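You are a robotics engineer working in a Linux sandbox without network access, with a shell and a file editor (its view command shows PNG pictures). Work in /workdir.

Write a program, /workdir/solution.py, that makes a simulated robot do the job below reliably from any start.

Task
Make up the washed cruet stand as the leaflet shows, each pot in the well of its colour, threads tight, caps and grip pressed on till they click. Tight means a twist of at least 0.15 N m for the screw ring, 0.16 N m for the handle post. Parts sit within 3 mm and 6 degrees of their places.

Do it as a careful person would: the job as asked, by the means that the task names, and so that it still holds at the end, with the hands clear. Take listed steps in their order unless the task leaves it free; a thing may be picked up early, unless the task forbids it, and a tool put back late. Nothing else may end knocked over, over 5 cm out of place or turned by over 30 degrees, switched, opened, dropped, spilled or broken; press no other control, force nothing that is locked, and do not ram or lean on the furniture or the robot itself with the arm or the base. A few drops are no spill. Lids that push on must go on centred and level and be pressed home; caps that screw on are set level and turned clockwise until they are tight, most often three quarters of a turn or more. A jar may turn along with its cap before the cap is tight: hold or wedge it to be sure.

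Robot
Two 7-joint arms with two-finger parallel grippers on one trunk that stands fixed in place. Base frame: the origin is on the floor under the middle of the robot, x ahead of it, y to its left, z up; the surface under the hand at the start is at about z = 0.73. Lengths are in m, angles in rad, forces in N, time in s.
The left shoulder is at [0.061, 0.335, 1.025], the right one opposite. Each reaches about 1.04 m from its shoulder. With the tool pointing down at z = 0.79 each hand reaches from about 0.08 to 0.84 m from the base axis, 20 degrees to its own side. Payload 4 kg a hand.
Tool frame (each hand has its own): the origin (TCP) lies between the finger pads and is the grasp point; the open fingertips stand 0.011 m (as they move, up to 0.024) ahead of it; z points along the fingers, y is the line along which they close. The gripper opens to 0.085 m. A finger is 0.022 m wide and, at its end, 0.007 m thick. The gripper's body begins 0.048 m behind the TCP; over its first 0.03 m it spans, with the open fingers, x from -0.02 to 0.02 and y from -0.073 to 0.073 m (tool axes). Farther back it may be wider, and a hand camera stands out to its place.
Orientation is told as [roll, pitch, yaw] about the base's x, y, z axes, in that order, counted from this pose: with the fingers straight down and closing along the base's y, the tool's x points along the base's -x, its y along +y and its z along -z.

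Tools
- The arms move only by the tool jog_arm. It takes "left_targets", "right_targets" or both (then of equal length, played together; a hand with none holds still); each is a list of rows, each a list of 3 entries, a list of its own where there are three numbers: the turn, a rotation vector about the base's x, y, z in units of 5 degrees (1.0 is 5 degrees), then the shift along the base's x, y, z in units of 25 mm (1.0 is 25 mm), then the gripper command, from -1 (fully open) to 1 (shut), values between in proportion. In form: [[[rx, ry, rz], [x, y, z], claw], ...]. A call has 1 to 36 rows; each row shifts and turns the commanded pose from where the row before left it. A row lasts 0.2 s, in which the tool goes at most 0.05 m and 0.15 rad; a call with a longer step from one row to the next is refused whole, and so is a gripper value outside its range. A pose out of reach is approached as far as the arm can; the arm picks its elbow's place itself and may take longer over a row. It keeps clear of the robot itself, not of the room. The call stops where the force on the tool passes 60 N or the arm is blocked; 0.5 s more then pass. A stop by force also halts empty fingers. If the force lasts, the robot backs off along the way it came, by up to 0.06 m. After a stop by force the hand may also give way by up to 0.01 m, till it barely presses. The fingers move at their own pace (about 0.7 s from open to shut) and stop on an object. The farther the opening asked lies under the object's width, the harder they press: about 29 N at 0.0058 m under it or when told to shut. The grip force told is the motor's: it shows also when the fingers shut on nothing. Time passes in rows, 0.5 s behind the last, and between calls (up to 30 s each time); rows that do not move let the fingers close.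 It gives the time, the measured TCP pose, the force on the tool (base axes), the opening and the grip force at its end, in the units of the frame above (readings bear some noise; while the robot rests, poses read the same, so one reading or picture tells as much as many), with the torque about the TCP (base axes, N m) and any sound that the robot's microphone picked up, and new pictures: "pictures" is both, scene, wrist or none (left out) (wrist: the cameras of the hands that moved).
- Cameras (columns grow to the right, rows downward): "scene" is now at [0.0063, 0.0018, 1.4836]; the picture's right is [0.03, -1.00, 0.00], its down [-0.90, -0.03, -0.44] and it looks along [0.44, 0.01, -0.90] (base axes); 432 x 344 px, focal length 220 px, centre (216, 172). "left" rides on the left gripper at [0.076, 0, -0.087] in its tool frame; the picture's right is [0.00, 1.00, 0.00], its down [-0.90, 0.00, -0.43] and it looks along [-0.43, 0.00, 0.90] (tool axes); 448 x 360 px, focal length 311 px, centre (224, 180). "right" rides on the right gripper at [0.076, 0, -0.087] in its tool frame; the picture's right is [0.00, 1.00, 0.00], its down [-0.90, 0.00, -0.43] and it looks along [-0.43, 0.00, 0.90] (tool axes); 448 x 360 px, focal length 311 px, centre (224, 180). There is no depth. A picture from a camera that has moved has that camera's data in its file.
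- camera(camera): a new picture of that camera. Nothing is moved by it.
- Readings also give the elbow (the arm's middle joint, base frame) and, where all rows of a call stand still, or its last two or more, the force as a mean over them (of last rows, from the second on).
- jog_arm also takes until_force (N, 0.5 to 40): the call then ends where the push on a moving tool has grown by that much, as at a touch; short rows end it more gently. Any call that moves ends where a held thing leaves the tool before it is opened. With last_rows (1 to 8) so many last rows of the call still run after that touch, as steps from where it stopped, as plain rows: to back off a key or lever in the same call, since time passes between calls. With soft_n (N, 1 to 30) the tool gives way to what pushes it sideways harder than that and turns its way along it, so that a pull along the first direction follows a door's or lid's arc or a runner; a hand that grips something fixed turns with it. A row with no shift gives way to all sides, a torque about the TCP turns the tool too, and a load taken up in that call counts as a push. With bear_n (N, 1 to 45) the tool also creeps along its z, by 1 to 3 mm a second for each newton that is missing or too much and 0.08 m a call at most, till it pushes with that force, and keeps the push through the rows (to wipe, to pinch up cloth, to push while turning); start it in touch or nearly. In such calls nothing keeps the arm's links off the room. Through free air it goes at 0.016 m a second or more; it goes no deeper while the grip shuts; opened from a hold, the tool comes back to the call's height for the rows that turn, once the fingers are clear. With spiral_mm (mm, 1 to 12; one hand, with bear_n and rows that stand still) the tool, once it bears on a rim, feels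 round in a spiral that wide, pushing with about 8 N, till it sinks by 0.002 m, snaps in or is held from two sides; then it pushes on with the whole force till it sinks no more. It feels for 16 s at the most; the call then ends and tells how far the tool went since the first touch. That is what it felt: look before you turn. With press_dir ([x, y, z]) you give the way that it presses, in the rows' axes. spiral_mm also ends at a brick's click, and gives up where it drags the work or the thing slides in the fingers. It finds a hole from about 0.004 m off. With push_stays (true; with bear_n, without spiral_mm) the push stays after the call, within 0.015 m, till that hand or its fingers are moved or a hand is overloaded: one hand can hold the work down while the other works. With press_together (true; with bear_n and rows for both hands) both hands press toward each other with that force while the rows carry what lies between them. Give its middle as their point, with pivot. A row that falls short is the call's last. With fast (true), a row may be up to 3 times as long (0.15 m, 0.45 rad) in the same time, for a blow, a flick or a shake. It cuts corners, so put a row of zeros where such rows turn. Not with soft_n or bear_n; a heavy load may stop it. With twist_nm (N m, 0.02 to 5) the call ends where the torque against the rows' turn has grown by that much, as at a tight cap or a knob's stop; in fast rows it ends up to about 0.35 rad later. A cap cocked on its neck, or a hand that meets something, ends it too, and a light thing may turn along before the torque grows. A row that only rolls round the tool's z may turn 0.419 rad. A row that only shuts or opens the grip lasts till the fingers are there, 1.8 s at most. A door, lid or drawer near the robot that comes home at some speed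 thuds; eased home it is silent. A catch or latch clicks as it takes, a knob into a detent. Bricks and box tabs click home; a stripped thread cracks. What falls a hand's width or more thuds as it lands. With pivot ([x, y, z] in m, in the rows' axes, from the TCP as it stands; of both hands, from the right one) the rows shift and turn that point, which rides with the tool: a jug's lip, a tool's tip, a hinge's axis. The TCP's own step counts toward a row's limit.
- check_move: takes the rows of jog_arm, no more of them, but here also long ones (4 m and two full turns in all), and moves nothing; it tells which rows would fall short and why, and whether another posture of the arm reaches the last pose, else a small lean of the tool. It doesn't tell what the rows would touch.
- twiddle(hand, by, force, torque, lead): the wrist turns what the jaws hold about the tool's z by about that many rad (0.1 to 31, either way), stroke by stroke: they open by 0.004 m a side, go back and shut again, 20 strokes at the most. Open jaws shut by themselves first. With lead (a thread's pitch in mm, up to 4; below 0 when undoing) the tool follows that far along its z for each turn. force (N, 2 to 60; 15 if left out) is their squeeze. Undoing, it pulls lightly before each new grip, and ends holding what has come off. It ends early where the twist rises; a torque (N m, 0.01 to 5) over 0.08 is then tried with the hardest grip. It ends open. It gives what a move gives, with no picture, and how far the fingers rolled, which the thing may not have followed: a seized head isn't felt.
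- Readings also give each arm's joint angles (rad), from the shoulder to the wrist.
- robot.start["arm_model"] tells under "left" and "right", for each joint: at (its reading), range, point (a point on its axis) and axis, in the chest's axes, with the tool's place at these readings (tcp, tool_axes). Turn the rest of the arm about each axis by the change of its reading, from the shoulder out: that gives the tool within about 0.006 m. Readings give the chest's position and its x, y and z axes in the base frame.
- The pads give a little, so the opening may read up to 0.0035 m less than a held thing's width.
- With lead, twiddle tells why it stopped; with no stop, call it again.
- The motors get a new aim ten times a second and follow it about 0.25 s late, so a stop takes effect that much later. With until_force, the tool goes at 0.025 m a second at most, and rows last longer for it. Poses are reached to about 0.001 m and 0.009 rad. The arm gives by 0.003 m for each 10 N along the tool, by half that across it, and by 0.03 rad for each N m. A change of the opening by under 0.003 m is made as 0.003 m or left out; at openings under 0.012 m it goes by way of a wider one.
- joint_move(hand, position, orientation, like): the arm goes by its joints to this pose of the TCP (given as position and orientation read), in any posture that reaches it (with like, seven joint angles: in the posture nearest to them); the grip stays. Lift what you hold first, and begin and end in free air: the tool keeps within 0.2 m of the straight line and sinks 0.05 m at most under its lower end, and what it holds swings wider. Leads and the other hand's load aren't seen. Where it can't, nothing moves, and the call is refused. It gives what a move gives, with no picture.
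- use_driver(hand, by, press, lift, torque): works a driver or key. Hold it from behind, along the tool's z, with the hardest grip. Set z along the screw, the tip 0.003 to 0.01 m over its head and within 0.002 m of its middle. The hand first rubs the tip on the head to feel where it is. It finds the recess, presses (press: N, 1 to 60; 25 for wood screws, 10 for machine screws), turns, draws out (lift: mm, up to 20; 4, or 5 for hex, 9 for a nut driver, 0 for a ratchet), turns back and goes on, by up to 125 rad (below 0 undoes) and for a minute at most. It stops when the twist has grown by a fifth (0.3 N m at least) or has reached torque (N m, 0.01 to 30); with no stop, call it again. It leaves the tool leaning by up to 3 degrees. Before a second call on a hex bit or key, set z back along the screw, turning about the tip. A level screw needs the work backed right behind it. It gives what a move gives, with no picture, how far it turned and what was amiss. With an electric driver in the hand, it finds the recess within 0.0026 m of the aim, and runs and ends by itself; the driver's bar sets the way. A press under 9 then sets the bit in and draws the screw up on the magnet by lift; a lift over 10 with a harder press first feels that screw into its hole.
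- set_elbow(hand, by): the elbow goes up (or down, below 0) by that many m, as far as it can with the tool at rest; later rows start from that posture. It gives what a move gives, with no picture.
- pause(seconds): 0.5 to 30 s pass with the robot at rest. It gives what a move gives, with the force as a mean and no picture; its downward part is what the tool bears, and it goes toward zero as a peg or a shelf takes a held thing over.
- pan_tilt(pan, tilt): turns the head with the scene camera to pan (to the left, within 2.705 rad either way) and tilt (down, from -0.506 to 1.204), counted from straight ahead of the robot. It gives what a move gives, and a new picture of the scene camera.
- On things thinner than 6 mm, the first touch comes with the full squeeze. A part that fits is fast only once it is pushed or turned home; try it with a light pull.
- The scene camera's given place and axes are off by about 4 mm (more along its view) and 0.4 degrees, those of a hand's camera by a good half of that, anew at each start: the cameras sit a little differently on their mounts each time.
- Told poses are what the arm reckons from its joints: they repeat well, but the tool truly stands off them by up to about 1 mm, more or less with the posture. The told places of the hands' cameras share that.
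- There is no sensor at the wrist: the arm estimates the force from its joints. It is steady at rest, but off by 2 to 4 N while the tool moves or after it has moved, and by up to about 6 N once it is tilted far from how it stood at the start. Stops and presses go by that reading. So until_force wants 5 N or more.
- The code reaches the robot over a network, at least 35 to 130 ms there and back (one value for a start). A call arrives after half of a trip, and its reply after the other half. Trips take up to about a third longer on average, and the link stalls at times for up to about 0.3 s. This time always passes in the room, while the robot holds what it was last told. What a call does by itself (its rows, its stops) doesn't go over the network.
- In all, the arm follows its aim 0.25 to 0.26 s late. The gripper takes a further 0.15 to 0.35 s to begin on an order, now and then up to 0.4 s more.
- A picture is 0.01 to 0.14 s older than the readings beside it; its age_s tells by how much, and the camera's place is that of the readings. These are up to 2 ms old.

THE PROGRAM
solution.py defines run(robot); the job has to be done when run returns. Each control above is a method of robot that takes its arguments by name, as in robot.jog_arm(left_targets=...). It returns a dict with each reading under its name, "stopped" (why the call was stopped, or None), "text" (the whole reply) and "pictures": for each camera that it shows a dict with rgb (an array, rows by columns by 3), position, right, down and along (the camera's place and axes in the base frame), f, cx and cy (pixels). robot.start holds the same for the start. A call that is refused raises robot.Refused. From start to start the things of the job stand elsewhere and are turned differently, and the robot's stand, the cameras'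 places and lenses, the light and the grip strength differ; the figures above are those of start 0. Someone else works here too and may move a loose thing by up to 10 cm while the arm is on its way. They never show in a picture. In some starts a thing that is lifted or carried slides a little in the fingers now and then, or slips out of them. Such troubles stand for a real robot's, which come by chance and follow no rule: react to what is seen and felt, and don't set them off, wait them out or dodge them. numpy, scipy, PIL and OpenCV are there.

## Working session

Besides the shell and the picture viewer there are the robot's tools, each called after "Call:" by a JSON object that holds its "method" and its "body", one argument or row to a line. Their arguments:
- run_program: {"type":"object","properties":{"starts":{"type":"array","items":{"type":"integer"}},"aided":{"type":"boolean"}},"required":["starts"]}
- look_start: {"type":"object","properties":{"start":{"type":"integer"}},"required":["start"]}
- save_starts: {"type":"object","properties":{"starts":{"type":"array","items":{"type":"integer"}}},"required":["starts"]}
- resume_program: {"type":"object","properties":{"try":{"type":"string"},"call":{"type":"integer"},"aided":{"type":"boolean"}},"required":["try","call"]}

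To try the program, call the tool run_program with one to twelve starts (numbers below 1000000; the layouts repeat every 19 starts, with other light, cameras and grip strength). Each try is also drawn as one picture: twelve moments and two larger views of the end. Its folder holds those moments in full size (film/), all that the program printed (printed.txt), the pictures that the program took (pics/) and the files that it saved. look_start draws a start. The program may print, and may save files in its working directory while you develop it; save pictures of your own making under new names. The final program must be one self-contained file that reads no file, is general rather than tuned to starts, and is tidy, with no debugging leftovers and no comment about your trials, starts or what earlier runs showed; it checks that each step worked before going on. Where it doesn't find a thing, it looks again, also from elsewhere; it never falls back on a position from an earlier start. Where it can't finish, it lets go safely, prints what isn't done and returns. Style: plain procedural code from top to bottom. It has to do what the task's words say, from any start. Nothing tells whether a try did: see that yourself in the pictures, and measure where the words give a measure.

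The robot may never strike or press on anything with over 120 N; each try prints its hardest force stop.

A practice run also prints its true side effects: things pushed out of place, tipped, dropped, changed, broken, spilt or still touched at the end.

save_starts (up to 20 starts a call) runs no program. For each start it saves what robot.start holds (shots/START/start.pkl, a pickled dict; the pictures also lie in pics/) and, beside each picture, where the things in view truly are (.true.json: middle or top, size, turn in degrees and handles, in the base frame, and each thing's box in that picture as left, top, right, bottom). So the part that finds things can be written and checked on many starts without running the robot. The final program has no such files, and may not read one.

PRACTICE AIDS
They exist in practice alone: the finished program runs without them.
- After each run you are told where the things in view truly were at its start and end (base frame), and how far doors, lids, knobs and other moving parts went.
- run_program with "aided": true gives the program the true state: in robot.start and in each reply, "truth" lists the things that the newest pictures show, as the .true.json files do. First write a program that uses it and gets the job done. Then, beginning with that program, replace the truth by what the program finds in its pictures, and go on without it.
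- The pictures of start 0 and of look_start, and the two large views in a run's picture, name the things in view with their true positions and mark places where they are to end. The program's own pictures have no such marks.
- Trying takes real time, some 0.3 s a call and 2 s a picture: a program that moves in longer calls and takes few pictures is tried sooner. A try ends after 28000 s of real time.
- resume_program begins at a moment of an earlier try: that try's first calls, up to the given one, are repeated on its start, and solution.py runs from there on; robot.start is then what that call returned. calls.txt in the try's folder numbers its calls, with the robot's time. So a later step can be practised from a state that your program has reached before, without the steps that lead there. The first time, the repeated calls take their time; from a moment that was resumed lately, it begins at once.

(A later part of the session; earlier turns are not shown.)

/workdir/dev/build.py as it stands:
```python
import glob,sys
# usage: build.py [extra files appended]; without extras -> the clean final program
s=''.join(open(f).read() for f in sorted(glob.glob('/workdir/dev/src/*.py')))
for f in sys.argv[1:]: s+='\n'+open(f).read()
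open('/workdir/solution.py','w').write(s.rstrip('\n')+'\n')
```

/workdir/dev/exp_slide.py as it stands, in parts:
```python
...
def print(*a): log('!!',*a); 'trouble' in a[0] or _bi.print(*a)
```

```bash
cd /workdir; cat > solution.py <<'E'
def run(robot):
    print(robot.start['text'][:1500])
    r = robot.camera(camera='right')
    r = robot.camera(camera='scene')
    raise SystemExit
E
sed -i 's/    raise SystemExit//' solution.py
```

```text
(no output)
```

Call:
{"method": "resume_program", "body": {
  "try": "036_start181",
  "call": 316
}}

```text
start 181: the program ran to its end; ended at 978 s after 2 calls; force stops 0; side effects: cruet ring0 is still touched; picture: runs/037_start181/film.png
truly, at the start (base frame, m): cruet tray middle [0.52, -0.01, 0.755], turned -90.0 degrees; brown cruet middle [0.435, 0.193, 0.783], turned -144.0 degrees; green cruet middle [0.637, 0.233, 0.783], turned -87.0 degrees; pourer middle [0.483, 0.311, 0.754], turned -70.0 degrees; white shaker middle [0.439, -0.201, 0.771], turned -84.0 degrees; sifter middle [0.372, -0.081, 0.745], turned -140.0 degrees; blue shaker middle [0.343, -0.15, 0.771], turned -26.0 degrees; sifter middle [0.526, -0.419, 0.745], turned -50.0 degrees; red chilli pot middle [0.563, 0.393, 0.76], turned 141.0 degrees; steel liner middle [0.379, 0.119, 0.764], turned 78.0 degrees; red lid middle [0.438, 0.398, 0.752], turned -70.0 degrees; yellow toothpick pot middle [0.469, -0.459, 0.768], turned -112.0 degrees; dust cap middle [0.365, 0.239, 0.757], turned 88.0 degrees; dust cap middle [0.535, 0.212, 0.757], turned 77.0 degrees; screw ring middle [0.385, -0.421, 0.748], turned -81.0 degrees; screw ring middle [0.645, -0.356, 0.748], turned 31.0 degrees
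truly, at the end (base frame, m): cruet tray middle [0.521, -0.009, 0.755], turned -90.0 degrees; brown cruet middle [0.562, 0.075, 0.801], turned -144.0 degrees; pourer middle [0.562, 0.076, 0.852], turned 95.0 degrees; green cruet middle [0.561, -0.094, 0.801], turned -81.0 degrees; pourer middle [0.561, -0.094, 0.852], turned -69.0 degrees; white shaker middle [0.482, 0.1, 0.789], turned -15.0 degrees; sifter middle [0.481, 0.03, 0.822], turned -74.0 degrees; blue shaker middle [0.482, 0.03, 0.789], turned 18.0 degrees; sifter middle [0.482, 0.1, 0.822], turned 56.0 degrees; red chilli pot middle [0.481, -0.112, 0.778], turned 172.0 degrees; steel liner middle [0.481, -0.113, 0.787], turned 77.0 degrees; red lid middle [0.438, 0.398, 0.752], turned -70.0 degrees; yellow toothpick pot middle [0.482, -0.04, 0.786], turned -102.0 degrees; dust cap middle [0.365, 0.239, 0.757], turned 88.0 degrees; dust cap middle [0.535, 0.212, 0.757], turned 77.0 degrees; screw ring middle [0.482, 0.1, 0.823], turned -23.0 degrees
time: 978.1
left_position: [0.3293, 0.6198, 1.0307]
left_orientation: [-0.002, 0.0, -0.831]
left_wrist_force: [-0.4, -0.4, 2.5]
left_mean force: [-0.63, -0.39, 2.56]
left_moment: [-0.14, -0.07, -0.19]
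left_gripper_width: 0.042
left_gripper_force: 0.0
left_joint angles: [-0.52, 0.236, 0.387, 1.653, -0.093, 1.274, -1.386]
left_elbow: [0.144, 0.385, 1.433]
right_position: [0.4854, 0.0996, 0.8534]
right_orientation: [0.009, 0.024, -2.238]
right_wrist_force: [-3.5, -7.2, 39.1]
right_mean force: [-3.21, -7.46, 40.65]
right_moment: [-0.4, 0.16, 0.23]
right_gripper_width: 0.0304
right_gripper_force: 13.0
right_joint angles: [0.724, 0.857, -0.134, 1.178, 0.12, 1.089, 0.037]
right_elbow: [0.3012, -0.124, 1.301]
right joints allow a turn about the tool's z of: [3.665, -3.491]
chest position: [-0.0006, -0.0002, 1.0248]
chest axes: [[1.0, 0.0, 0.0006], [0.0, 1.0, 0.0003], [-0.0006, -0.0003, 1.0]]
head pan, tilt: [-0.002, 1.049]
```

```bash
cd /workdir; cp dev/solution_v3.py solution.py; python3 dev/build.py; cmp solution.py dev/solution_v3.py && echo same; grep -n '#' solution.py | grep -v '# ---' | cut -c1-130; python3 - <<'E'
import ast,re
src=open('/workdir/solution.py').read(); t=ast.parse(src)
names=[n.name for n in t.body if isinstance(n,(ast.FunctionDef,ast.ClassDef))]+[x.id for n in t.body if isinstance(n,ast.Assign) for tg in n.targets for x in ast.walk(tg) if isinstance(x,ast.Name)]
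print('unused:',[n for n in names if len(re.findall(r'\b%s\b'%n,src))<2])
print('prints:',len(re.findall(r'print\(',src)),'lines',src.count('\n'))
E
sed -n 620,900p solution.py
```

```text
same
10:# The kit. Every part is round: it is given by its profile, (radius, height) in mm.
40:# How a standing part is held: the fingertips' height over its foot, and its width there (m).
49:# Parts that look much alike from both ends: the radius of a circle that shows at one end alone
50:# (m), and which end that is (1 for the top, -1 for the foot).
56:# The tray in its own frame (m): x along it, y toward the row of the stud, z up from its foot.
65:TABLE_HALF, TABLE_MIDDLE = np.array([0.435, 0.710]), np.array([0.245, 0, 0])  # from the board's
66:# The leaflet's face, from the middle of its lower edge: half its width, how far it leans back.
69:# Colours against the board's: mean and spread of log red/green, blue/green and brightness.
81:# The leaflet's steps in their order: shape, colour, spot on the tray, and the height of the
82:# part's foot over the board once it is home.
99:# Geometry and the arms' kinematics
108:GIVE = 0.0006  # how much deeper than the tool its aim lies, for each newton that it presses with
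235:# Room for the hand
345:# Moving. A way is a list of tool poses, a row apart; a number in it sets the fingers' opening.
526:# Laying models on pictures. A model's edges are arrays (points, tangents, weights).
759:# Finding the board, the leaflet and the tray
863:# Finding the parts. A part has a shape, a colour, a foot and an axis.
866:LEVEL = 0.12  # a part that leans less than this stands upright
1175:# Looking
1348:# Choosing how to take hold of a part and where to put it. A hold has a hand, a pose and a cost.
1351:SPARE = 0.014  # how much wider than a part the fingers open to pass it
1547:# Picking up and putting down
1638:# Fitting the parts
1641:# Screwed parts: how far over their seats the threads meet, and the turns that run them down.
unused: []
prints: 5 lines 1944
                      for t in (a, -a) for s in np.arange(1, length, 2)]
    marks = np.array(marks)
    r, z, a = marks[:, :3].T
    points, tangents = np.c_[r * np.cos(a), r * np.sin(a), z], marks[:, 3:6]
    sight = unit(eye - points)
    rays = points[:, None] + sight[:, None] * np.arange(1.0, 80, 1.5)[:, None]
    inside = sample(solid(shape), 4 * np.dstack([np.hypot(rays[..., 0], rays[..., 1]),
                                                 rays[..., 2] + 2]))
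    weights = marks[:, 6] * np.linalg.norm(np.cross(sight, tangents), axis=1)
    shows = ~inside.any(axis=1)
    return points[shows] / 1000, tangents[shows], weights[shows]


def round_edges(thing, view):
    to_eye = view.eye - thing.foot - thing.axis * HEIGHT[thing.shape] / 2
    x = unit(to_eye - thing.axis * (thing.axis @ to_eye) + 1e-7)
    frame = np.array([x, np.cross(thing.axis, x), thing.axis])
    polar = (np.floor(angle_between(unit(to_eye), thing.axis) / 0.06) + 0.5) * 0.06
    away = 1.5 ** np.round(np.log(np.linalg.norm(to_eye)) / np.log(1.5))
    points, tangents, weights = outline(thing.shape, min(polar, 3.1), away)
    return thing.foot + points @ frame, tangents @ frame, weights


def joined(edges):
    return tuple(np.concatenate(arrays) for arrays in zip(*edges))


def frame_edges(corners, slab, spacing):
    """The sides of a closed frame, given by its corners about a slab's foot."""
    corners = slab.foot + np.array(corners) @ turn_z(slab.yaw).T
    edges = []
    for a, b in zip(corners, np.roll(corners, -1, axis=0)):
        points = np.linspace(a, b, int(np.linalg.norm(b - a) / spacing) + 2)[1:-1]
        edges.append((points, np.tile(unit(b - a), (len(points), 1)), np.ones(len(points))))
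    return joined(edges)


def unhidden(edges, view, things):
    """Those of the edges that none of the things stands in front of."""
    points = edges[0]
    shows = sample(view.free, project(view, points)) > 0.9
    for thing in things:
        start, way = points - thing.foot, view.eye - points
        height, rise = start @ thing.axis, way @ thing.axis + 1e-9
        start, way = start - np.outer(height, thing.axis), way - np.outer(rise, thing.axis)
        nearest = -(start * way).sum(axis=1) / ((way * way).sum(axis=1) + 1e-12)
        for r, lo, hi in drums(thing.shape):
            ends = np.clip(np.sort([(lo - height) / rise, (hi - height) / rise], axis=0), 0.015, 1)
            passing = start + way * np.clip(nearest, *ends)[:, None]
            shows &= (ends[0] == ends[1]) | ((passing ** 2).sum(axis=1) > (r + 0.001) ** 2)
    return tuple(a[shows] for a in edges)


def normals(view, points, tangents):
    """Pixels of edge points, the edges' normals there, and those in the edge field's terms."""
    pixels = project(view, points)
    t = unit(project(view, points + 1e-4 * tangents) - pixels)
    n = np.c_[t[:, 1], -t[:, 0]]
    return pixels, n, np.c_[n[:, 0] ** 2 - n[:, 1] ** 2, 2 * n[:, 0] * n[:, 1]]


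def scan(view, edges, shifts):
    """How well the edges match the picture at each of many shifts."""
    points, tangents, weights = edges
    if not len(points):
        return np.zeros(len(shifts))
    pattern = np.c_[normals(view, points, tangents)[2], np.full(len(points), -0.25)]
    q = ((points - view.eye) @ view.axes.T).astype(np.float32)
    s = (shifts @ view.axes.T).astype(np.float32)
    scale = np.float32(view.f) / np.maximum(s[:, 2:] + q[:, 2], np.float32(0.01))
    u, v = [(s[:, k:k + 1] + q[:, k]) * scale + np.float32(view.centre[k]) for k in (0, 1)]
    found = cv2.remap(view.soft, u, v, cv2.INTER_NEAREST).reshape(len(shifts), -1)
    return found @ (pattern * weights[:, None]).astype(np.float32).ravel()


def grid(half_x, half_y, step):
    x, y = [step * np.arange(-int(h / step), int(h / step) + 1) for h in (half_x, half_y)]
    return np.array([(a, b, 0) for a in x for b in y])


def edge_offsets(view, points, tangents, reach):
    """Looks across each edge point for the picture's edge. Gives how many pixels off it lies,
    how clear it is, and how the point's pixel goes across the edge per metre of shift."""
    pixels, n, pattern = normals(view, points, tangents)
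    steps = np.arange(-reach - 1, reach + 1.1, 0.5)
    line = pixels[:, None] + n[:, None] * steps[:, None]
    values = sample(view.image, line)
    slope = np.linalg.norm(values[:, 2:] - values[:, :-2], axis=2)
    clear = np.maximum(0, (sample(view.field, line[:, 2:-2])[..., :2] * pattern[:, None]).sum(2))
    a, b, c = slope[:, :-2], slope[:, 1:-1], slope[:, 2:]
    clear *= (b >= a) & (b > c)
    offsets = steps[2:-2] + 0.25 * np.clip((a - c) / np.minimum(a - 2 * b + c, -1e-6), -1, 1)
    best = np.arange(len(points)), np.argmax(
        clear * b ** 0.3 * np.exp(-(steps[2:-2] / reach) ** 2), axis=1)
    q = (points - view.eye) @ view.axes.T
    pull = np.c_[n, -(n * q[:, :2]).sum(axis=1) / q[:, 2]] @ view.axes * view.f / q[:, 2:]
    return offsets[best], clear[best], pull


def robust_step(rows, offsets, weights, spread, sofar, reach):
    """One step of a fit that keeps near its start by the given spreads and heeds no outliers."""
    step = np.zeros(len(spread))
    for softness in (reach, reach / 2, reach / 3):
        w = weights / (1 + ((offsets - rows @ step) / softness) ** 2) / 2
        step = np.linalg.solve(rows.T @ (rows * w[:, None]) + np.diag(spread ** -2.0),
                               rows.T @ (w * offsets) - sofar / spread ** 2)
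    return step


def matched_share(view, pull, matched, weights):
    """The share of edges that are matched, heeding most the direction that is matched worst."""
    n = unit(pull @ view.axes[:2].T)
    by_direction = np.linalg.solve((n.T * weights) @ n + 0.3 * np.eye(2), (n.T * matched) @ n)
    return (matched.sum() / weights.sum() + np.linalg.eigvals(by_direction).real.min()) / 2


def align(sights, pivot, spread, reaches):
    """The shift and the turn about the pivot that lay edges on their pictures; sights are pairs
    of a view and edges. Also gives the share of the edges that is matched, and their weight."""
    move, spread = np.zeros(6), np.array(spread) + 1e-7
    sights = [(view, edges) for view, edges in sights if len(edges[0]) > 3]
    if not sights:
        return move, 0.0, 0.0
    for reach in reaches + (None,):
        R, found = turn(move[3:]), []
        for view, (points, tangents, weights) in sights:
            arms = (points - pivot) @ R.T
            offsets, clear, pull = edge_offsets(view, pivot + move[:3] + arms, tangents @ R.T,
                                                reach or 2)
            found.append((np.c_[pull, np.cross(arms, pull)], offsets, clear * weights))
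        if reach:
            move += robust_step(*joined(found), spread, move, reach)
    totals = np.array([edges[2].sum() for _, edges in sights])
    shares = [matched_share(view, rows[:, :3], clear * np.exp(-(offsets / 1.4) ** 2), edges[2])
              for (view, edges), (rows, offsets, clear) in zip(sights, found)]
    return move, shares @ totals / totals.sum(), totals.sum()


# ---------------------------------------------------------------------------------------------
# Finding the board, the leaflet and the tray
# ---------------------------------------------------------------------------------------------

def rectangle(half, z):
    return [(sx * half[0], sy * half[1], z) for sx, sy in ((1, 1), (-1, 1), (-1, -1), (1, -1))]


def board_edges(board, view):
    return frame_edges(rectangle(BOARD_HALF, BOARD_Z - TABLE_Z), board, 0.015)


def leaflet_corners():
    return [(LEAFLET_LEAN * k, side * LEAFLET_HALF, LEAFLET_HEIGHT * k)
            for k, side in ((0, 1), (0, -1), (1, -1), (1, 1))]


def leaflet_edges(leaflet, view):
    return frame_edges(leaflet_corners(), leaflet, 0.012)


def tray_edges(tray, view):
    """The rims of the wells, and the plate's upper edges where they stand out from the board."""
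    plate = frame_edges(rectangle(TRAY_HALF, TRAY_TOP), tray, 0.004)
    away = (np.cross(plate[1], UP) * (view.eye - plate[0])).sum(axis=1) < 0
    points, tangents, weights = joined([round_edges(well, view) for well in wells_of(tray)])
    top = points[:, 2] > tray.foot[2] + WELL_RIM - 0.001
    return joined([tuple(a[away] for a in plate), (points[top], tangents[top], weights[top])])


def thinned(edges, count):
    every = max(1, len(edges[0]) // count)
    return edges[0][::every], edges[1][::every], every * edges[2][::every]


def search_slab(views, edges_of, middle, shifts, yaws):
    """The place and yaw at which a flat thing's edges match the views best."""
    best = None
    for yaw in yaws:
        slab = Thing(foot=middle, yaw=yaw)
        scores = sum(scan(view, thinned(edges_of(slab, view), 120), shifts) for view in views)
        if best is None or scores.max() > best[0]:
            best = scores.max(), Thing(foot=middle + shifts[scores.argmax()], yaw=yaw)
    return best[1]


def fit_slab(slab, views, edges_of, things=(), reaches=(4, 3, 2, 2)):
    """Refines a flat thing's place and yaw; gives the share of its edges that are matched."""
    sights = [(view, unhidden(edges_of(slab, view), view, things)) for view in views]
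    move, share, weight = align(sights, slab.foot, [0.01, 0.01, 0, 0, 0, 0.05], reaches)
    slab.foot, slab.yaw = slab.foot + move[:3], slab.yaw + move[5]
    return share * min(1.0, weight / 100)


def search_board(view):
    """The board is the patch of its size that is warmer in colour than the table round it."""
    warmth = np.log((view.image[..., 0] + 6) / (view.image[..., 2] + 6))
    middle = Thing(foot=np.array([0.52, 0.03, TABLE_Z]), yaw=0.0)
    points, tangents, _ = frame_edges(rectangle(BOARD_HALF, 0.004), middle, 0.04)
    shifts, inward = grid(0.25, 0.4, 0.008), 0.012 * np.cross(UP, tangents)
    inner, outer = [sample(warmth, project(view, shifts[:, None] + points + side * inward))
                    for side in (1, -1)]
    scores = np.clip(inner - outer, -0.2, 0.2).sum(axis=1)
    return search_slab([view], board_edges, middle.foot + shifts[scores.argmax()],
                       grid(0.012, 0.03, 0.003), np.linspace(-0.12, 0.12, 13))


def find_furniture(job, view):
    """Board, leaflet and tray in the head's picture; gives the poorest of their matches."""
    job.board = search_board(view)
    job.leaflet = search_slab([view], leaflet_edges, job.board.foot + [0.25, 0, 0],
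                              grid(0.12, 0.3, 0.006), np.linspace(-0.4, 0.4, 21))
    job.tray = search_slab([view], tray_edges, np.array([*job.board.foot[:2], BOARD_Z]),
                           grid(0.15, 0.33, 0.006), np.arange(80) * np.pi / 40)
    return min(fit_slab(job.board, [view], board_edges), fit_slab(job.tray, [view], tray_edges),
               fit_slab(job.leaflet, [view], leaflet_edges))


def calibrate(job, views):
    """Fits the tray and the hand cameras' places on their mounts to views from several sides."""
    spread = np.array([0.002] * 3 + [0.004] * 3)
    spread = np.r_[spread, spread, 0.02, 0.02, 0.0007, 0.05, np.full(3 * len(views), 0.0003)]
    fitted, start = np.zeros(len(spread)), copy_of(job.tray)
    for reach in (6, 5, 4, 3, 2, 2, 2):
        found = []
        for k, view in enumerate(views):
            points, tangents, weights = unhidden(tray_edges(job.tray, view), view, [])
            if len(points) < 20:
                continue
            points = points + fitted[16 + 3 * k:19 + 3 * k] + fitted[14] * UP
            offsets, clear, pull = edge_offsets(view, points, tangents, reach)
            rows, mount = np.zeros((len(points), len(spread))), 6 * HANDS.index(view.camera)
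            rows[:, mount:mount + 3] = -pull @ view.axes.T
            rows[:, mount + 3:mount + 6] = -np.cross(points - view.eye, pull) @ view.axes.T
            rows[:, 12:15] = rows[:, 16 + 3 * k:19 + 3 * k] = pull
            rows[:, 15] = np.cross(points - job.tray.foot, pull)[:, 2]
            found.append((rows, offsets, clear * weights))
        fitted += robust_step(*joined(found), spread, fitted, reach)
        job.tray.foot, job.tray.yaw = start.foot + [*fitted[12:14], 0], start.yaw + fitted[15]
        job.mounts = dict(zip(HANDS, fitted[:12].reshape(2, 6)))
        for view in views:
            remount(view, job.mounts[view.camera])


# ---------------------------------------------------------------------------------------------
# Finding the parts. A part has a shape, a colour, a foot and an axis.
# ---------------------------------------------------------------------------------------------

LEVEL = 0.12  # a part that leans less than this stands upright


@lru_cache(maxsize=None)
def balance_point(shape):
    """The height of a shape's centre of mass over its foot."""
    filled = solid(shape) @ (np.arange(160) + 0.5)
    return (filled @ np.arange(len(filled)) / filled.sum() - 8) / 4000


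@lru_cache(maxsize=None)
def rests(shape):
    """The angles from upright at which a shape lies still on level ground."""
    profile = np.array(PROFILES[shape], np.float32)
    hull = cv2.convexHull(np.vstack([profile, profile * np.float32([-1, 1])]))[:, 0]
    centre, angles = np.array([0, 1000 * balance_point(shape)]), []
    for a, b in zip(hull, np.roll(hull, -1, axis=0)):
        if (a + b)[0] >= 0 and (centre - a) @ unit(b - a) > 1 and (centre - b) @ unit(a - b) > 1:
            angles.append(float(np.arccos(np.clip(unit(b - a)[0], -1, 1))))
    return sorted(angles)


def middle_of(part):
    return part.foot + part.axis * HEIGHT[part.shape] / 2


def tilt_of(part):
    return angle_between(part.axis, UP)


def ground_under(job, points):
    local = np.abs((points - job.board.foot) @ turn_z(job.board.yaw))[..., :2]
    return np.where((local < BOARD_HALF).all(axis=-1), BOARD_Z, TABLE_Z)
```

Call:
{"method": "run_program", "body": {
  "starts": [186,187,188,189,190,191,192,193,194,195,196,197]
}}

```text
start 186: the program ran to its end; ended at 1184 s after 396 calls; force stops 0; side effects: none; picture: runs/038_start186/film.png
truly, at the start (base frame, m): cruet tray middle [0.42, 0.19, 0.755], turned -90.0 degrees; brown cruet middle [0.534, 0.4, 0.783], turned -94.0 degrees; green cruet middle [0.503, 0.529, 0.783], turned 83.0 degrees; white shaker middle [0.437, -0.092, 0.771], turned 73.0 degrees; sifter middle [0.282, 0.084, 0.745], turned 74.0 degrees; blue shaker middle [0.353, -0.064, 0.771], turned -46.0 degrees; sifter middle [0.27, -0.179, 0.745], turned -32.0 degrees; red chilli pot middle [0.549, 0.248, 0.76], turned -130.0 degrees; steel liner middle [0.37, 0.623, 0.764], turned 6.0 degrees; red lid middle [0.424, 0.412, 0.752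], turned -173.0 degrees; yellow toothpick pot middle [0.536, 0.126, 0.768], turned -68.0 degrees; dust cap middle [0.57, 0.569, 0.757], turned 171.0 degrees; dust cap middle [0.352, 0.495, 0.757], turned -176.0 degrees; screw ring middle [0.41, -0.243, 0.748], turned 39.0 degrees; screw ring middle [0.487, -0.24, 0.748], turned -38.0 degrees; yellow cap middle [0.584, -0.104, 0.743], turned -3.0 degrees
truly, at the end (base frame, m): cruet tray middle [0.421, 0.19, 0.755], turned -90.0 degrees; brown cruet middle [0.461, 0.274, 0.801], turned -100.0 degrees; green cruet middle [0.46, 0.105, 0.801], turned 83.0 degrees; white shaker middle [0.383, 0.298, 0.789], turned 143.0 degrees; sifter middle [0.383, 0.228, 0.822], turned 135.0 degrees; blue shaker middle [0.382, 0.228, 0.789], turned 7.0 degrees; red chilli pot middle [0.381, 0.085, 0.778], turned -130.0 degrees; steel liner middle [0.381, 0.086, 0.787], turned 5.0 degrees; red lid middle [0.381, 0.087, 0.82], turned -173.0 degrees; yellow toothpick pot middle [0.381, 0.159, 0.786], turned -29.0 degrees; dust cap middle [0.461, 0.274, 0.855], turned 172.0 degrees; dust cap middle [0.46, 0.105, 0.855], turned -176.0 degrees; screw ring middle [0.382, 0.228, 0.823], turned 89.0 degrees; screw ring middle [0.383, 0.298, 0.823], turned -17.0 degrees; yellow cap middle [0.381, 0.159, 0.814], turned 54.0 degrees; handle post middle [0.461, 0.19, 0.83], turned -91.0 degrees
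the cruet stand is made up

start 187: the program ran to its end; ended at 1220 s after 405 calls; force stops 0; side effects: none; picture: runs/038_start187/film.png
truly, at the start (base frame, m): cruet tray middle [0.57, 0.14, 0.755], turned -90.0 degrees; brown cruet middle [0.698, 0.188, 0.783], turned 50.0 degrees; green cruet middle [0.533, 0.506, 0.783], turned 174.0 degrees; white shaker middle [0.689, 0.05, 0.771], turned 165.0 degrees; sifter middle [0.554, -0.263, 0.745], turned 37.0 degrees; blue shaker middle [0.394, -0.192, 0.771], turned 115.0 degrees; sifter middle [0.486, -0.292, 0.745], turned -54.0 degrees; red chilli pot middle [0.57, 0.418, 0.76], turned -150.0 degrees; steel liner middle [0.412, 0.245, 0.764], turned -85.0 degrees; red lid middle [0.488, 0.59, 0.752], turned 3.0 degrees; yellow toothpick pot middle [0.713, -0.021, 0.768], turned 33.0 degrees; dust cap middle [0.381, 0.549, 0.757], turned 51.0 degrees; dust cap middle [0.543, 0.584, 0.757], turned 176.0 degrees; screw ring middle [0.641, -0.258, 0.748], turned 13.0 degrees; screw ring middle [0.547, -0.324, 0.747], turned -180.0 degrees; yellow cap middle [0.437, -0.125, 0.745], turned 154.0 degrees
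truly, at the end (base frame, m): cruet tray middle [0.569, 0.142, 0.755], turned -94.0 degrees; brown cruet middle [0.615, 0.223, 0.801], turned 49.0 degrees; green cruet middle [0.603, 0.054, 0.801], turned 164.0 degrees; white shaker middle [0.539, 0.253, 0.789], turned -170.0 degrees; sifter middle [0.533, 0.184, 0.822], turned 100.0 degrees; blue shaker middle [0.532, 0.183, 0.789], turned -150.0 degrees; red chilli pot middle [0.522, 0.041, 0.778], turned -150.0 degrees; steel liner middle [0.522, 0.042, 0.787], turned -85.0 degrees; red lid middle [0.522, 0.042, 0.82], turned 3.0 degrees; yellow toothpick pot middle [0.527, 0.116, 0.786], turned 63.0 degrees; dust cap middle [0.615, 0.223, 0.855], turned 51.0 degrees; dust cap middle [0.603, 0.054, 0.855], turned 176.0 degrees; screw ring middle [0.532, 0.183, 0.823], turned 98.0 degrees; screw ring middle [0.539, 0.253, 0.823], turned 162.0 degrees; yellow cap middle [0.527, 0.116, 0.814], turned -136.0 degrees; handle post middle [0.609, 0.139, 0.83], turned -95.0 degrees
the cruet stand is made up

start 188: the program ran to its end; ended at 1305 s after 434 calls; force stops 0; side effects: none; picture: runs/038_start188/film.png
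truly, at the start (base frame, m): cruet tray middle [0.47, 0.04, 0.755], turned -90.0 degrees; brown cruet middle [0.6, 0.235, 0.783], turned 151.0 degrees; green cruet middle [0.587, 0.356, 0.783], turned 34.0 degrees; pourer middle [0.38, 0.316, 0.754], turned 130.0 degrees; white shaker middle [0.563, -0.272, 0.771], turned 73.0 degrees; sifter middle [0.623, -0.313, 0.745], turned 44.0 degrees; blue shaker middle [0.678, -0.209, 0.75], turned -87.0 degrees; sifter middle [0.339, -0.074, 0.745], turned -128.0 degrees; red chilli pot middle [0.385, 0.496, 0.76], turned 152.0 degrees; steel liner middle [0.611, 0.513, 0.761], turned 41.0 degrees; red lid middle [0.378, 0.411, 0.752], turned 77.0 degrees; yellow toothpick pot middle [0.356, -0.404, 0.768], turned -81.0 degrees; dust cap middle [0.602, 0.073, 0.757], turned -143.0 degrees; dust cap middle [0.615, 0.158, 0.757], turned -151.0 degrees; screw ring middle [0.294, 0.068, 0.748], turned -13.0 degrees; screw ring middle [0.466, -0.265, 0.748], turned 153.0 degrees
truly, at the end (base frame, m): cruet tray middle [0.471, 0.041, 0.755], turned -91.0 degrees; brown cruet middle [0.511, 0.125, 0.801], turned 151.0 degrees; green cruet middle [0.51, -0.045, 0.801], turned 33.0 degrees; white shaker middle [0.432, 0.15, 0.789], turned 116.0 degrees; blue shaker middle [0.431, 0.08, 0.789], turned -13.0 degrees; sifter middle [0.431, 0.08, 0.822], turned -70.0 degrees; red chilli pot middle [0.429, -0.062, 0.778], turned 92.0 degrees; steel liner middle [0.43, -0.063, 0.787], turned 24.0 degrees; red lid middle [0.429, -0.063, 0.82], turned 77.0 degrees; yellow toothpick pot middle [0.429, 0.011, 0.786], turned -170.0 degrees; dust cap middle [0.51, -0.045, 0.855], turned -143.0 degrees; dust cap middle [0.511,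 0.125, 0.855], turned -151.0 degrees; screw ring middle [0.431, 0.08, 0.823], turned 35.0 degrees; screw ring middle [0.432, 0.15, 0.823], turned -156.0 degrees; yellow cap middle [0.429, 0.011, 0.814], turned -14.0 degrees; handle post middle [0.511, 0.04, 0.83], turned -91.0 degrees
trouble: the pourer has been moved
the cruet stand is made up

start 189: the program ran to its end; ended at 1292 s after 442 calls; force stops 0; side effects: none; picture: runs/038_start189/film.png
truly, at the start (base frame, m): cruet tray middle [0.42, -0.06, 0.755], turned -90.0 degrees; brown cruet middle [0.547, 0.142, 0.783], turned 37.0 degrees; pourer middle [0.535, 0.432, 0.744], turned 26.0 degrees; green cruet middle [0.565, 0.236, 0.783], turned 35.0 degrees; white shaker middle [0.379, -0.507, 0.771], turned 111.0 degrees; sifter middle [0.232, -0.214, 0.745], turned 4.0 degrees; blue shaker middle [0.481, -0.312, 0.771], turned -169.0 degrees; sifter middle [0.263, -0.146, 0.745], turned 51.0 degrees; red chilli pot middle [0.459, 0.134, 0.76], turned -67.0 degrees; steel liner middle [0.237, 0.221, 0.764], turned 141.0 degrees; red lid middle [0.265, 0.064, 0.752], turned -14.0 degrees; yellow toothpick pot middle [0.44, -0.256, 0.768], turned -173.0 degrees; dust cap middle [0.238, 0.438, 0.747], turned 7.0 degrees; dust cap middle [0.246, 0.309, 0.757], turned 140.0 degrees; screw ring middle [0.299, -0.043, 0.748], turned 126.0 degrees; screw ring middle [0.583, -0.329, 0.746], turned 117.0 degrees
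truly, at the end (base frame, m): cruet tray middle [0.422, -0.06, 0.755], turned -90.0 degrees; brown cruet middle [0.461, 0.025, 0.801], turned 37.0 degrees; green cruet middle [0.46, -0.145, 0.801], turned 35.0 degrees; white shaker middle [0.381, 0.05, 0.789], turned 169.0 degrees; sifter middle [0.381, 0.049, 0.822], turned 62.0 degrees; blue shaker middle [0.382, -0.022, 0.789], turned -120.0 degrees; sifter middle [0.383, -0.022, 0.822], turned 113.0 degrees; red chilli pot middle [0.382, -0.163, 0.778], turned -38.0 degrees; steel liner middle [0.382, -0.163, 0.787], turned 140.0 degrees; red lid middle [0.381, -0.163, 0.82], turned -14.0 degrees; yellow toothpick pot middle [0.382, -0.089, 0.786], turned 177.0 degrees; dust cap middle [0.461, 0.025, 0.855], turned -142.0 degrees; dust cap middle [0.46, -0.145, 0.855], turned 137.0 degrees; screw ring middle [0.382, -0.022, 0.823], turned -174.0 degrees; screw ring middle [0.381, 0.05, 0.823], turned -154.0 degrees; yellow cap middle [0.382, -0.089, 0.814], turned -66.0 degrees
the cruet stand is made up

start 190: the program ran to its end; ended at 1427 s after 463 calls; force stops 0; side effects: none; picture: runs/038_start190/film.png
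truly, at the start (base frame, m): cruet tray middle [0.47, -0.01, 0.755], turned -90.0 degrees; brown cruet middle [0.326, 0.097, 0.783], turned -77.0 degrees; pourer middle [0.51, 0.257, 0.754], turned -16.0 degrees; green cruet middle [0.368, 0.298, 0.783], turned -173.0 degrees; pourer middle [0.427, 0.436, 0.754], turned 38.0 degrees; white shaker middle [0.667, -0.353, 0.75], turned 86.0 degrees; sifter middle [0.347, -0.209, 0.745], turned -110.0 degrees; blue shaker middle [0.301, -0.309, 0.771], turned -134.0 degrees; sifter middle [0.632, -0.412, 0.742], turned -39.0 degrees; red chilli pot middle [0.514, 0.44, 0.76], turned 0.0 degrees; steel liner middle [0.539, 0.197, 0.764], turned 94.0 degrees; red lid middle [0.349, 0.461, 0.749], turned -16.0 degrees; yellow toothpick pot middle [0.366, -0.312, 0.768], turned -85.0 degrees; dust cap middle [0.598, 0.395, 0.757], turned 85.0 degrees; dust cap middle [0.283, 0.398, 0.757], turned -118.0 degrees; screw ring middle [0.283, -0.231, 0.748], turned 131.0 degrees
truly, at the end (base frame, m): cruet tray middle [0.471, -0.01, 0.755], turned -90.0 degrees; brown cruet middle [0.511, 0.075, 0.801], turned -77.0 degrees; green cruet middle [0.51, -0.095, 0.801], turned -172.0 degrees; white shaker middle [0.431, 0.099, 0.789], turned -172.0 degrees; blue shaker middle [0.432, 0.028, 0.789], turned -87.0 degrees; red chilli pot middle [0.431, -0.114, 0.778], turned 4.0 degrees; steel liner middle [0.431, -0.114, 0.787], turned 95.0 degrees; red lid middle [0.43, -0.114, 0.82], turned -46.0 degrees; yellow toothpick pot middle [0.431, -0.04, 0.786], turned -86.0 degrees; dust cap middle [0.51, -0.095, 0.855], turned 83.0 degrees; dust cap middle [0.511, 0.075, 0.855], turned -117.0 degrees; screw ring middle [0.432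, 0.028, 0.823], turned -143.0 degrees; screw ring middle [0.431, 0.099, 0.823], turned 66.0 degrees; yellow cap middle [0.431, -0.04, 0.814], turned 36.0 degrees; handle post middle [0.511, -0.01, 0.83], turned -87.0 degrees; wooden grip middle [0.511, -0.01, 0.91], turned -150.0 degrees
trouble: the shaker needs another hold
the cruet stand is made up

start 191: the program ran to its end; ended at 1347 s after 453 calls; force stops 0; side effects: none; picture: runs/038_start191/film.png
truly, at the start (base frame, m): cruet tray middle [0.624, -0.025, 0.755], turned -75.0 degrees; brown cruet middle [0.502, 0.272, 0.783], turned 67.0 degrees; pourer middle [0.609, 0.237, 0.754], turned 95.0 degrees; green cruet middle [0.671, 0.231, 0.783], turned 119.0 degrees; pourer middle [0.395, 0.252, 0.754], turned -178.0 degrees; white shaker middle [0.425, -0.125, 0.771], turned -114.0 degrees; sifter middle [0.382, -0.239, 0.745], turned 167.0 degrees; blue shaker middle [0.391, -0.368, 0.771], turned -162.0 degrees; sifter middle [0.481, -0.24, 0.745], turned 12.0 degrees; red chilli pot middle [0.722, 0.393, 0.76], turned -171.0 degrees; steel liner middle [0.674, 0.306, 0.764], turned 113.0 degrees; red lid middle [0.495, 0.445, 0.752], turned 33.0 degrees; yellow toothpick pot middle [0.635, -0.464, 0.768], turned -39.0 degrees; dust cap middle [0.615, 0.437, 0.757], turned -90.0 degrees; dust cap middle [0.416, 0.081, 0.757], turned 43.0 degrees; screw ring middle [0.649, -0.29, 0.748], turned 51.0 degrees
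truly, at the end (base frame, m): cruet tray middle [0.625, -0.025, 0.755], turned -75.0 degrees; brown cruet middle [0.643, 0.068, 0.801], turned 96.0 degrees; green cruet middle [0.685, -0.097, 0.801], turned 118.0 degrees; white shaker middle [0.559, 0.071, 0.789], turned -25.0 degrees; blue shaker middle [0.577, 0.003, 0.789], turned -44.0 degrees; red chilli pot middle [0.613, -0.135, 0.778], turned 79.0 degrees; red lid middle [0.613, -0.135, 0.82], turned 2.0 degrees; dust cap middle [0.643, 0.068, 0.855], turned -120.0 degrees; dust cap middle [0.685, -0.097, 0.855], turned 43.0 degrees; screw ring middle [0.577, 0.003, 0.823], turned 139.0 degrees; screw ring middle [0.559, 0.071, 0.823], turned 69.0 degrees; yellow cap middle [0.594, -0.064, 0.814], turned 138.0 degrees; handle post middle [0.663, -0.015, 0.83], turned -90.0 degrees; wooden grip middle [0.663, -0.015, 0.91], turned -114.0 degrees
the cruet stand is made up

start 192: the program ran to its end; ended at 1325 s after 448 calls; force stops 0; side effects: none; picture: runs/038_start192/film.png
truly, at the start (base frame, m): cruet tray middle [0.479, -0.069, 0.755], turned -95.0 degrees; brown cruet middle [0.578, 0.203, 0.783], turned -14.0 degrees; pourer middle [0.569, 0.134, 0.754], turned 143.0 degrees; green cruet middle [0.47, 0.397, 0.783], turned -85.0 degrees; pourer middle [0.482, 0.34, 0.754], turned -78.0 degrees; white shaker middle [0.5, -0.444, 0.771], turned -113.0 degrees; sifter middle [0.386, -0.516, 0.745], turned -34.0 degrees; blue shaker middle [0.602, -0.467, 0.771], turned -19.0 degrees; sifter middle [0.622, -0.287, 0.745], turned -4.0 degrees; red chilli pot middle [0.569, 0.356, 0.76], turned -84.0 degrees; steel liner middle [0.317, 0.388, 0.764], turned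 74.0 degrees; red lid middle [0.351, 0.289, 0.752], turned 143.0 degrees; yellow toothpick pot middle [0.612, -0.112, 0.768], turned 36.0 degrees; dust cap middle [0.519, 0.132, 0.757], turned -174.0 degrees; dust cap middle [0.293, 0.138, 0.757], turned 105.0 degrees; screw ring middle [0.327, -0.123, 0.748], turned -131.0 degrees
truly, at the end (base frame, m): cruet tray middle [0.479, -0.069, 0.755], turned -95.0 degrees; brown cruet middle [0.527, 0.012, 0.801], turned -15.0 degrees; green cruet middle [0.512, -0.158, 0.801], turned -96.0 degrees; white shaker middle [0.45, 0.043, 0.789], turned -47.0 degrees; blue shaker middle [0.444, -0.027, 0.789], turned 39.0 degrees; red chilli pot middle [0.43, -0.169, 0.778], turned -85.0 degrees; red lid middle [0.424, -0.157, 0.827], turned 135.0 degrees; yellow toothpick pot middle [0.437, -0.095, 0.786], turned 36.0 degrees; dust cap middle [0.512, -0.158, 0.855], turned -173.0 degrees; dust cap middle [0.527, 0.012, 0.855], turned 100.0 degrees; screw ring middle [0.444, -0.027, 0.823], turned -74.0 degrees; screw ring middle [0.45, 0.043, 0.823], turned 145.0 degrees; yellow cap middle [0.312, -0.196, 0.745], turned 168.0 degrees; handle post middle [0.519, -0.073, 0.83], turned -91.0 degrees; wooden grip middle [0.519, -0.073, 0.91], turned 120.0 degrees
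trouble: the right hand was stopped: stopped in row 6 (right hand): the held thing left the tool; the commanded pose is now the measured one
not done: the red lid for the red spot
not done: the yellow cap for the yellow spot

start 193: the program ran to its end; ended at 1294 s after 435 calls; force stops 0; side effects: none; picture: runs/038_start193/film.png
truly, at the start (base frame, m): cruet tray middle [0.47, -0.06, 0.755], turned -90.0 degrees; brown cruet middle [0.381, 0.21, 0.783], turned 35.0 degrees; green cruet middle [0.43, 0.467, 0.753], turned 1.0 degrees; white shaker middle [0.603, -0.174, 0.771], turned -60.0 degrees; sifter middle [0.62, -0.424, 0.745], turned -57.0 degrees; blue shaker middle [0.462, -0.268, 0.771], turned 103.0 degrees; sifter middle [0.335, -0.109, 0.745], turned 24.0 degrees; red chilli pot middle [0.538, 0.305, 0.76], turned -48.0 degrees; steel liner middle [0.461, 0.248, 0.764], turned 179.0 degrees; red lid middle [0.361, 0.41, 0.749], turned 136.0 degrees; yellow toothpick pot middle [0.556, -0.567, 0.747], turned 6.0 degrees; dust cap middle [0.357, 0.314, 0.757], turned 43.0 degrees; dust cap middle [0.284, 0.165, 0.757], turned 81.0 degrees; screw ring middle [0.5, -0.405, 0.748], turned -110.0 degrees; screw ring middle [0.356, -0.36, 0.748], turned 144.0 degrees; yellow cap middle [0.279, -0.209, 0.745], turned -176.0 degrees
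truly, at the end (base frame, m): cruet tray middle [0.471, -0.06, 0.755], turned -91.0 degrees; brown cruet middle [0.511, 0.025, 0.801], turned 34.0 degrees; green cruet middle [0.509, -0.146, 0.801], turned -24.0 degrees; white shaker middle [0.432, 0.05, 0.789], turned 8.0 degrees; blue shaker middle [0.431, -0.021, 0.789], turned 160.0 degrees; sifter middle [0.432, -0.021, 0.822], turned 99.0 degrees; red chilli pot middle [0.431, -0.163, 0.778], turned -98.0 degrees; steel liner middle [0.431, -0.163, 0.787], turned 179.0 degrees; red lid middle [0.43, -0.163, 0.82], turned 101.0 degrees; yellow toothpick pot middle [0.431, -0.089, 0.786], turned -135.0 degrees; dust cap middle [0.511, 0.025, 0.855], turned 43.0 degrees; dust cap middle [0.51, -0.146, 0.855], turned 81.0 degrees; screw ring middle [0.432, 0.05, 0.823], turned -53.0 degrees; screw ring middle [0.431, -0.021, 0.823], turned -161.0 degrees; yellow cap middle [0.431, -0.089, 0.814], turned -166.0 degrees; handle post middle [0.511, -0.06, 0.83], turned -91.0 degrees
trouble: the fingers missed the cruet
trouble: the cruet needs another hold
the cruet stand is made up

start 194: the program ran to its end; ended at 1284 s after 439 calls; force stops 0; side effects: none; picture: runs/038_start194/film.png
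truly, at the start (base frame, m): cruet tray middle [0.437, 0.164, 0.755], turned 94.0 degrees; brown cruet middle [0.484, 0.571, 0.783], turned -9.0 degrees; green cruet middle [0.504, 0.479, 0.783], turned -119.0 degrees; pourer middle [0.571, 0.283, 0.754], turned 129.0 degrees; white shaker middle [0.624, -0.249, 0.75], turned 86.0 degrees; sifter middle [0.434, -0.028, 0.745], turned 82.0 degrees; blue shaker middle [0.327, -0.082, 0.771], turned -165.0 degrees; sifter middle [0.296, -0.274, 0.745], turned -135.0 degrees; red chilli pot middle [0.43, 0.373, 0.76], turned 129.0 degrees; steel liner middle [0.279, 0.299, 0.764], turned 159.0 degrees; red lid middle [0.268, 0.516, 0.752], turned 25.0 degrees; yellow toothpick pot middle [0.539, -0.358, 0.747], turned 180.0 degrees; dust cap middle [0.281, 0.227, 0.757], turned 28.0 degrees; dust cap middle [0.358, 0.589, 0.757], turned 67.0 degrees; screw ring middle [0.263, 0.138, 0.748], turned 155.0 degrees; screw ring middle [0.42, -0.193, 0.748], turned -147.0 degrees
truly, at the end (base frame, m): cruet tray middle [0.437, 0.165, 0.755], turned 94.0 degrees; brown cruet middle [0.402, 0.077, 0.801], turned -6.0 degrees; green cruet middle [0.392, 0.247, 0.801], turned -118.0 degrees; white shaker middle [0.484, 0.061, 0.789], turned 151.0 degrees; sifter middle [0.479, 0.13, 0.822], turned 139.0 degrees; blue shaker middle [0.479, 0.13, 0.789], turned -117.0 degrees; red chilli pot middle [0.47, 0.271, 0.778], turned 129.0 degrees; steel liner middle [0.47, 0.27, 0.787], turned 150.0 degrees; red lid middle [0.47, 0.271, 0.82], turned 8.0 degrees; yellow toothpick pot middle [0.475, 0.197, 0.786], turned -160.0 degrees; dust cap middle [0.392, 0.247, 0.855], turned 28.0 degrees; dust cap middle [0.402, 0.077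, 0.855], turned 18.0 degrees; screw ring middle [0.479, 0.13, 0.823], turned -178.0 degrees; screw ring middle [0.484, 0.061, 0.823], turned -90.0 degrees; handle post middle [0.397, 0.162, 0.83], turned -87.0 degrees; wooden grip middle [0.397, 0.162, 0.91], turned -4.0 degrees
trouble: the liner needs another hold
the cruet stand is made up

start 195: the program ran to its end; ended at 1223 s after 419 calls; force stops 0; side effects: none; picture: runs/038_start195/film.png
truly, at the start (base frame, m): cruet tray middle [0.557, 0.078, 0.755], turned -25.0 degrees; brown cruet middle [0.515, 0.267, 0.783], turned -3.0 degrees; pourer middle [0.599, 0.449, 0.754], turned 41.0 degrees; green cruet middle [0.687, 0.33, 0.783], turned -115.0 degrees; pourer middle [0.377, 0.441, 0.754], turned 167.0 degrees; white shaker middle [0.59, -0.153, 0.771], turned -177.0 degrees; blue shaker middle [0.501, -0.411, 0.771], turned -61.0 degrees; sifter middle [0.597, -0.429, 0.741], turned -166.0 degrees; red chilli pot middle [0.679, 0.463, 0.76], turned -80.0 degrees; steel liner middle [0.539, 0.476, 0.764], turned 68.0 degrees; red lid middle [0.529, 0.361, 0.752], turned 85.0 degrees; yellow toothpick pot middle [0.66, -0.106, 0.768], turned -20.0 degrees; dust cap middle [0.433, 0.286, 0.757], turned -48.0 degrees; dust cap middle [0.44, 0.378, 0.757], turned 117.0 degrees; screw ring middle [0.409, -0.363, 0.748], turned -12.0 degrees; screw ring middle [0.647, -0.237, 0.748], turned -178.0 degrees
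truly, at the end (base frame, m): cruet tray middle [0.557, 0.078, 0.755], turned -26.0 degrees; brown cruet middle [0.498, 0.151, 0.801], turned -14.0 degrees; green cruet middle [0.652, 0.076, 0.801], turned -121.0 degrees; white shaker middle [0.443, 0.09, 0.789], turned -95.0 degrees; sifter middle [0.443, 0.09, 0.822], turned -26.0 degrees; blue shaker middle [0.506, 0.059, 0.789], turned 33.0 degrees; sifter middle [0.506, 0.059, 0.822], turned 169.0 degrees; red chilli pot middle [0.634, -0.004, 0.778], turned -80.0 degrees; steel liner middle [0.635, -0.004, 0.787], turned 48.0 degrees; red lid middle [0.634, -0.004, 0.82], turned 85.0 degrees; yellow toothpick pot middle [0.567, 0.029, 0.786], turned 0.0 degrees; dust cap middle [0.652, 0.076, 0.855], turned -67.0 degrees; dust cap middle [0.498, 0.151, 0.855], turned 118.0 degrees; screw ring middle [0.443, 0.09, 0.823], turned 27.0 degrees; screw ring middle [0.506, 0.059, 0.823], turned -136.0 degrees; yellow cap middle [0.567, 0.029, 0.814], turned 36.0 degrees
trouble: the cruet needs another hold
the cruet stand is made up

start 196: the program ran to its end; ended at 1245 s after 419 calls; force stops 0; side effects: none; picture: runs/038_start196/film.png
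truly, at the start (base frame, m): cruet tray middle [0.47, 0.04, 0.755], turned -90.0 degrees; brown cruet middle [0.416, 0.486, 0.783], turned -169.0 degrees; pourer middle [0.453, 0.387, 0.754], turned 120.0 degrees; green cruet middle [0.692, 0.389, 0.753], turned 87.0 degrees; pourer middle [0.589, 0.091, 0.754], turned -149.0 degrees; white shaker middle [0.615, -0.139, 0.771], turned 81.0 degrees; sifter middle [0.483, -0.426, 0.742], turned -174.0 degrees; blue shaker middle [0.623, -0.226, 0.771], turned 176.0 degrees; sifter middle [0.534, -0.406, 0.745], turned 121.0 degrees; red chilli pot middle [0.562, 0.498, 0.76], turned -173.0 degrees; steel liner middle [0.351, 0.322, 0.764], turned -40.0 degrees; red lid middle [0.415, 0.255, 0.752], turned -2.0 degrees; yellow toothpick pot middle [0.596, -0.016, 0.768], turned -2.0 degrees; dust cap middle [0.309, 0.089, 0.757], turned -149.0 degrees; dust cap middle [0.286, 0.281, 0.757], turned 107.0 degrees; screw ring middle [0.53, -0.259, 0.748], turned 111.0 degrees
truly, at the end (base frame, m): cruet tray middle [0.471, 0.04, 0.755], turned -90.0 degrees; brown cruet middle [0.512, 0.125, 0.801], turned -159.0 degrees; pourer middle [0.513, 0.125, 0.852], turned 120.0 degrees; green cruet middle [0.51, -0.045, 0.801], turned -2.0 degrees; pourer middle [0.51, -0.046, 0.852], turned -152.0 degrees; white shaker middle [0.431, 0.15, 0.789], turned 149.0 degrees; sifter middle [0.431, 0.15, 0.822], turned 32.0 degrees; blue shaker middle [0.432, 0.079, 0.789], turned -129.0 degrees; sifter middle [0.432, 0.079, 0.822], turned -126.0 degrees; red chilli pot middle [0.432, -0.063, 0.778], turned -173.0 degrees; steel liner middle [0.431, -0.063, 0.787], turned -39.0 degrees; red lid middle [0.43, -0.063, 0.82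], turned -3.0 degrees; yellow toothpick pot middle [0.431, 0.011, 0.786], turned 38.0 degrees; dust cap middle [0.51, -0.045, 0.855], turned -150.0 degrees; dust cap middle [0.512, 0.125, 0.855], turned 108.0 degrees; screw ring middle [0.431, 0.15, 0.823], turned 168.0 degrees
the cruet stand is made up

start 197: the program ran to its end; ended at 1205 s after 397 calls; force stops 0; side effects: none; picture: runs/038_start197/film.png
truly, at the start (base frame, m): cruet tray middle [0.42, 0.09, 0.755], turned -90.0 degrees; brown cruet middle [0.291, 0.088, 0.783], turned 159.0 degrees; pourer middle [0.511, 0.32, 0.754], turned 77.0 degrees; green cruet middle [0.51, 0.39, 0.783], turned -90.0 degrees; pourer middle [0.306, 0.441, 0.754], turned -34.0 degrees; white shaker middle [0.275, -0.133, 0.771], turned -109.0 degrees; sifter middle [0.41, -0.24, 0.745], turned 145.0 degrees; blue shaker middle [0.245, -0.201, 0.771], turned 111.0 degrees; sifter middle [0.346, -0.162, 0.745], turned 167.0 degrees; red chilli pot middle [0.464, 0.481, 0.76], turned 116.0 degrees; steel liner middle [0.381, 0.507, 0.764], turned -13.0 degrees; red lid middle [0.289, 0.315, 0.752], turned 1.0 degrees; yellow toothpick pot middle [0.547, -0.292, 0.768], turned 178.0 degrees; dust cap middle [0.269, 0.202, 0.757], turned -133.0 degrees; dust cap middle [0.232, 0.524, 0.757], turned -92.0 degrees; screw ring middle [0.261, -0.03, 0.748], turned -139.0 degrees
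truly, at the end (base frame, m): cruet tray middle [0.421, 0.09, 0.755], turned -90.0 degrees; brown cruet middle [0.461, 0.175, 0.801], turned 158.0 degrees; green cruet middle [0.461, 0.005, 0.801], turned -90.0 degrees; white shaker middle [0.381, 0.199, 0.789], turned -41.0 degrees; sifter middle [0.381, 0.199, 0.822], turned -149.0 degrees; blue shaker middle [0.382, 0.128, 0.789], turned -177.0 degrees; sifter middle [0.382, 0.128, 0.822], turned -119.0 degrees; red chilli pot middle [0.382, -0.013, 0.778], turned 116.0 degrees; steel liner middle [0.382, -0.013, 0.787], turned -68.0 degrees; red lid middle [0.381, -0.014, 0.82], turned 2.0 degrees; yellow toothpick pot middle [0.381, 0.06, 0.786], turned -161.0 degrees; dust cap middle [0.461, 0.005, 0.855], turned -133.0 degrees; dust cap middle [0.461, 0.175, 0.855], turned -94.0 degrees; screw ring middle [0.382, 0.128, 0.823], turned -85.0 degrees; screw ring middle [0.381, 0.199, 0.823], turned -125.0 degrees; yellow cap middle [0.381, 0.06, 0.814], turned 27.0 degrees
the cruet stand is made up
```

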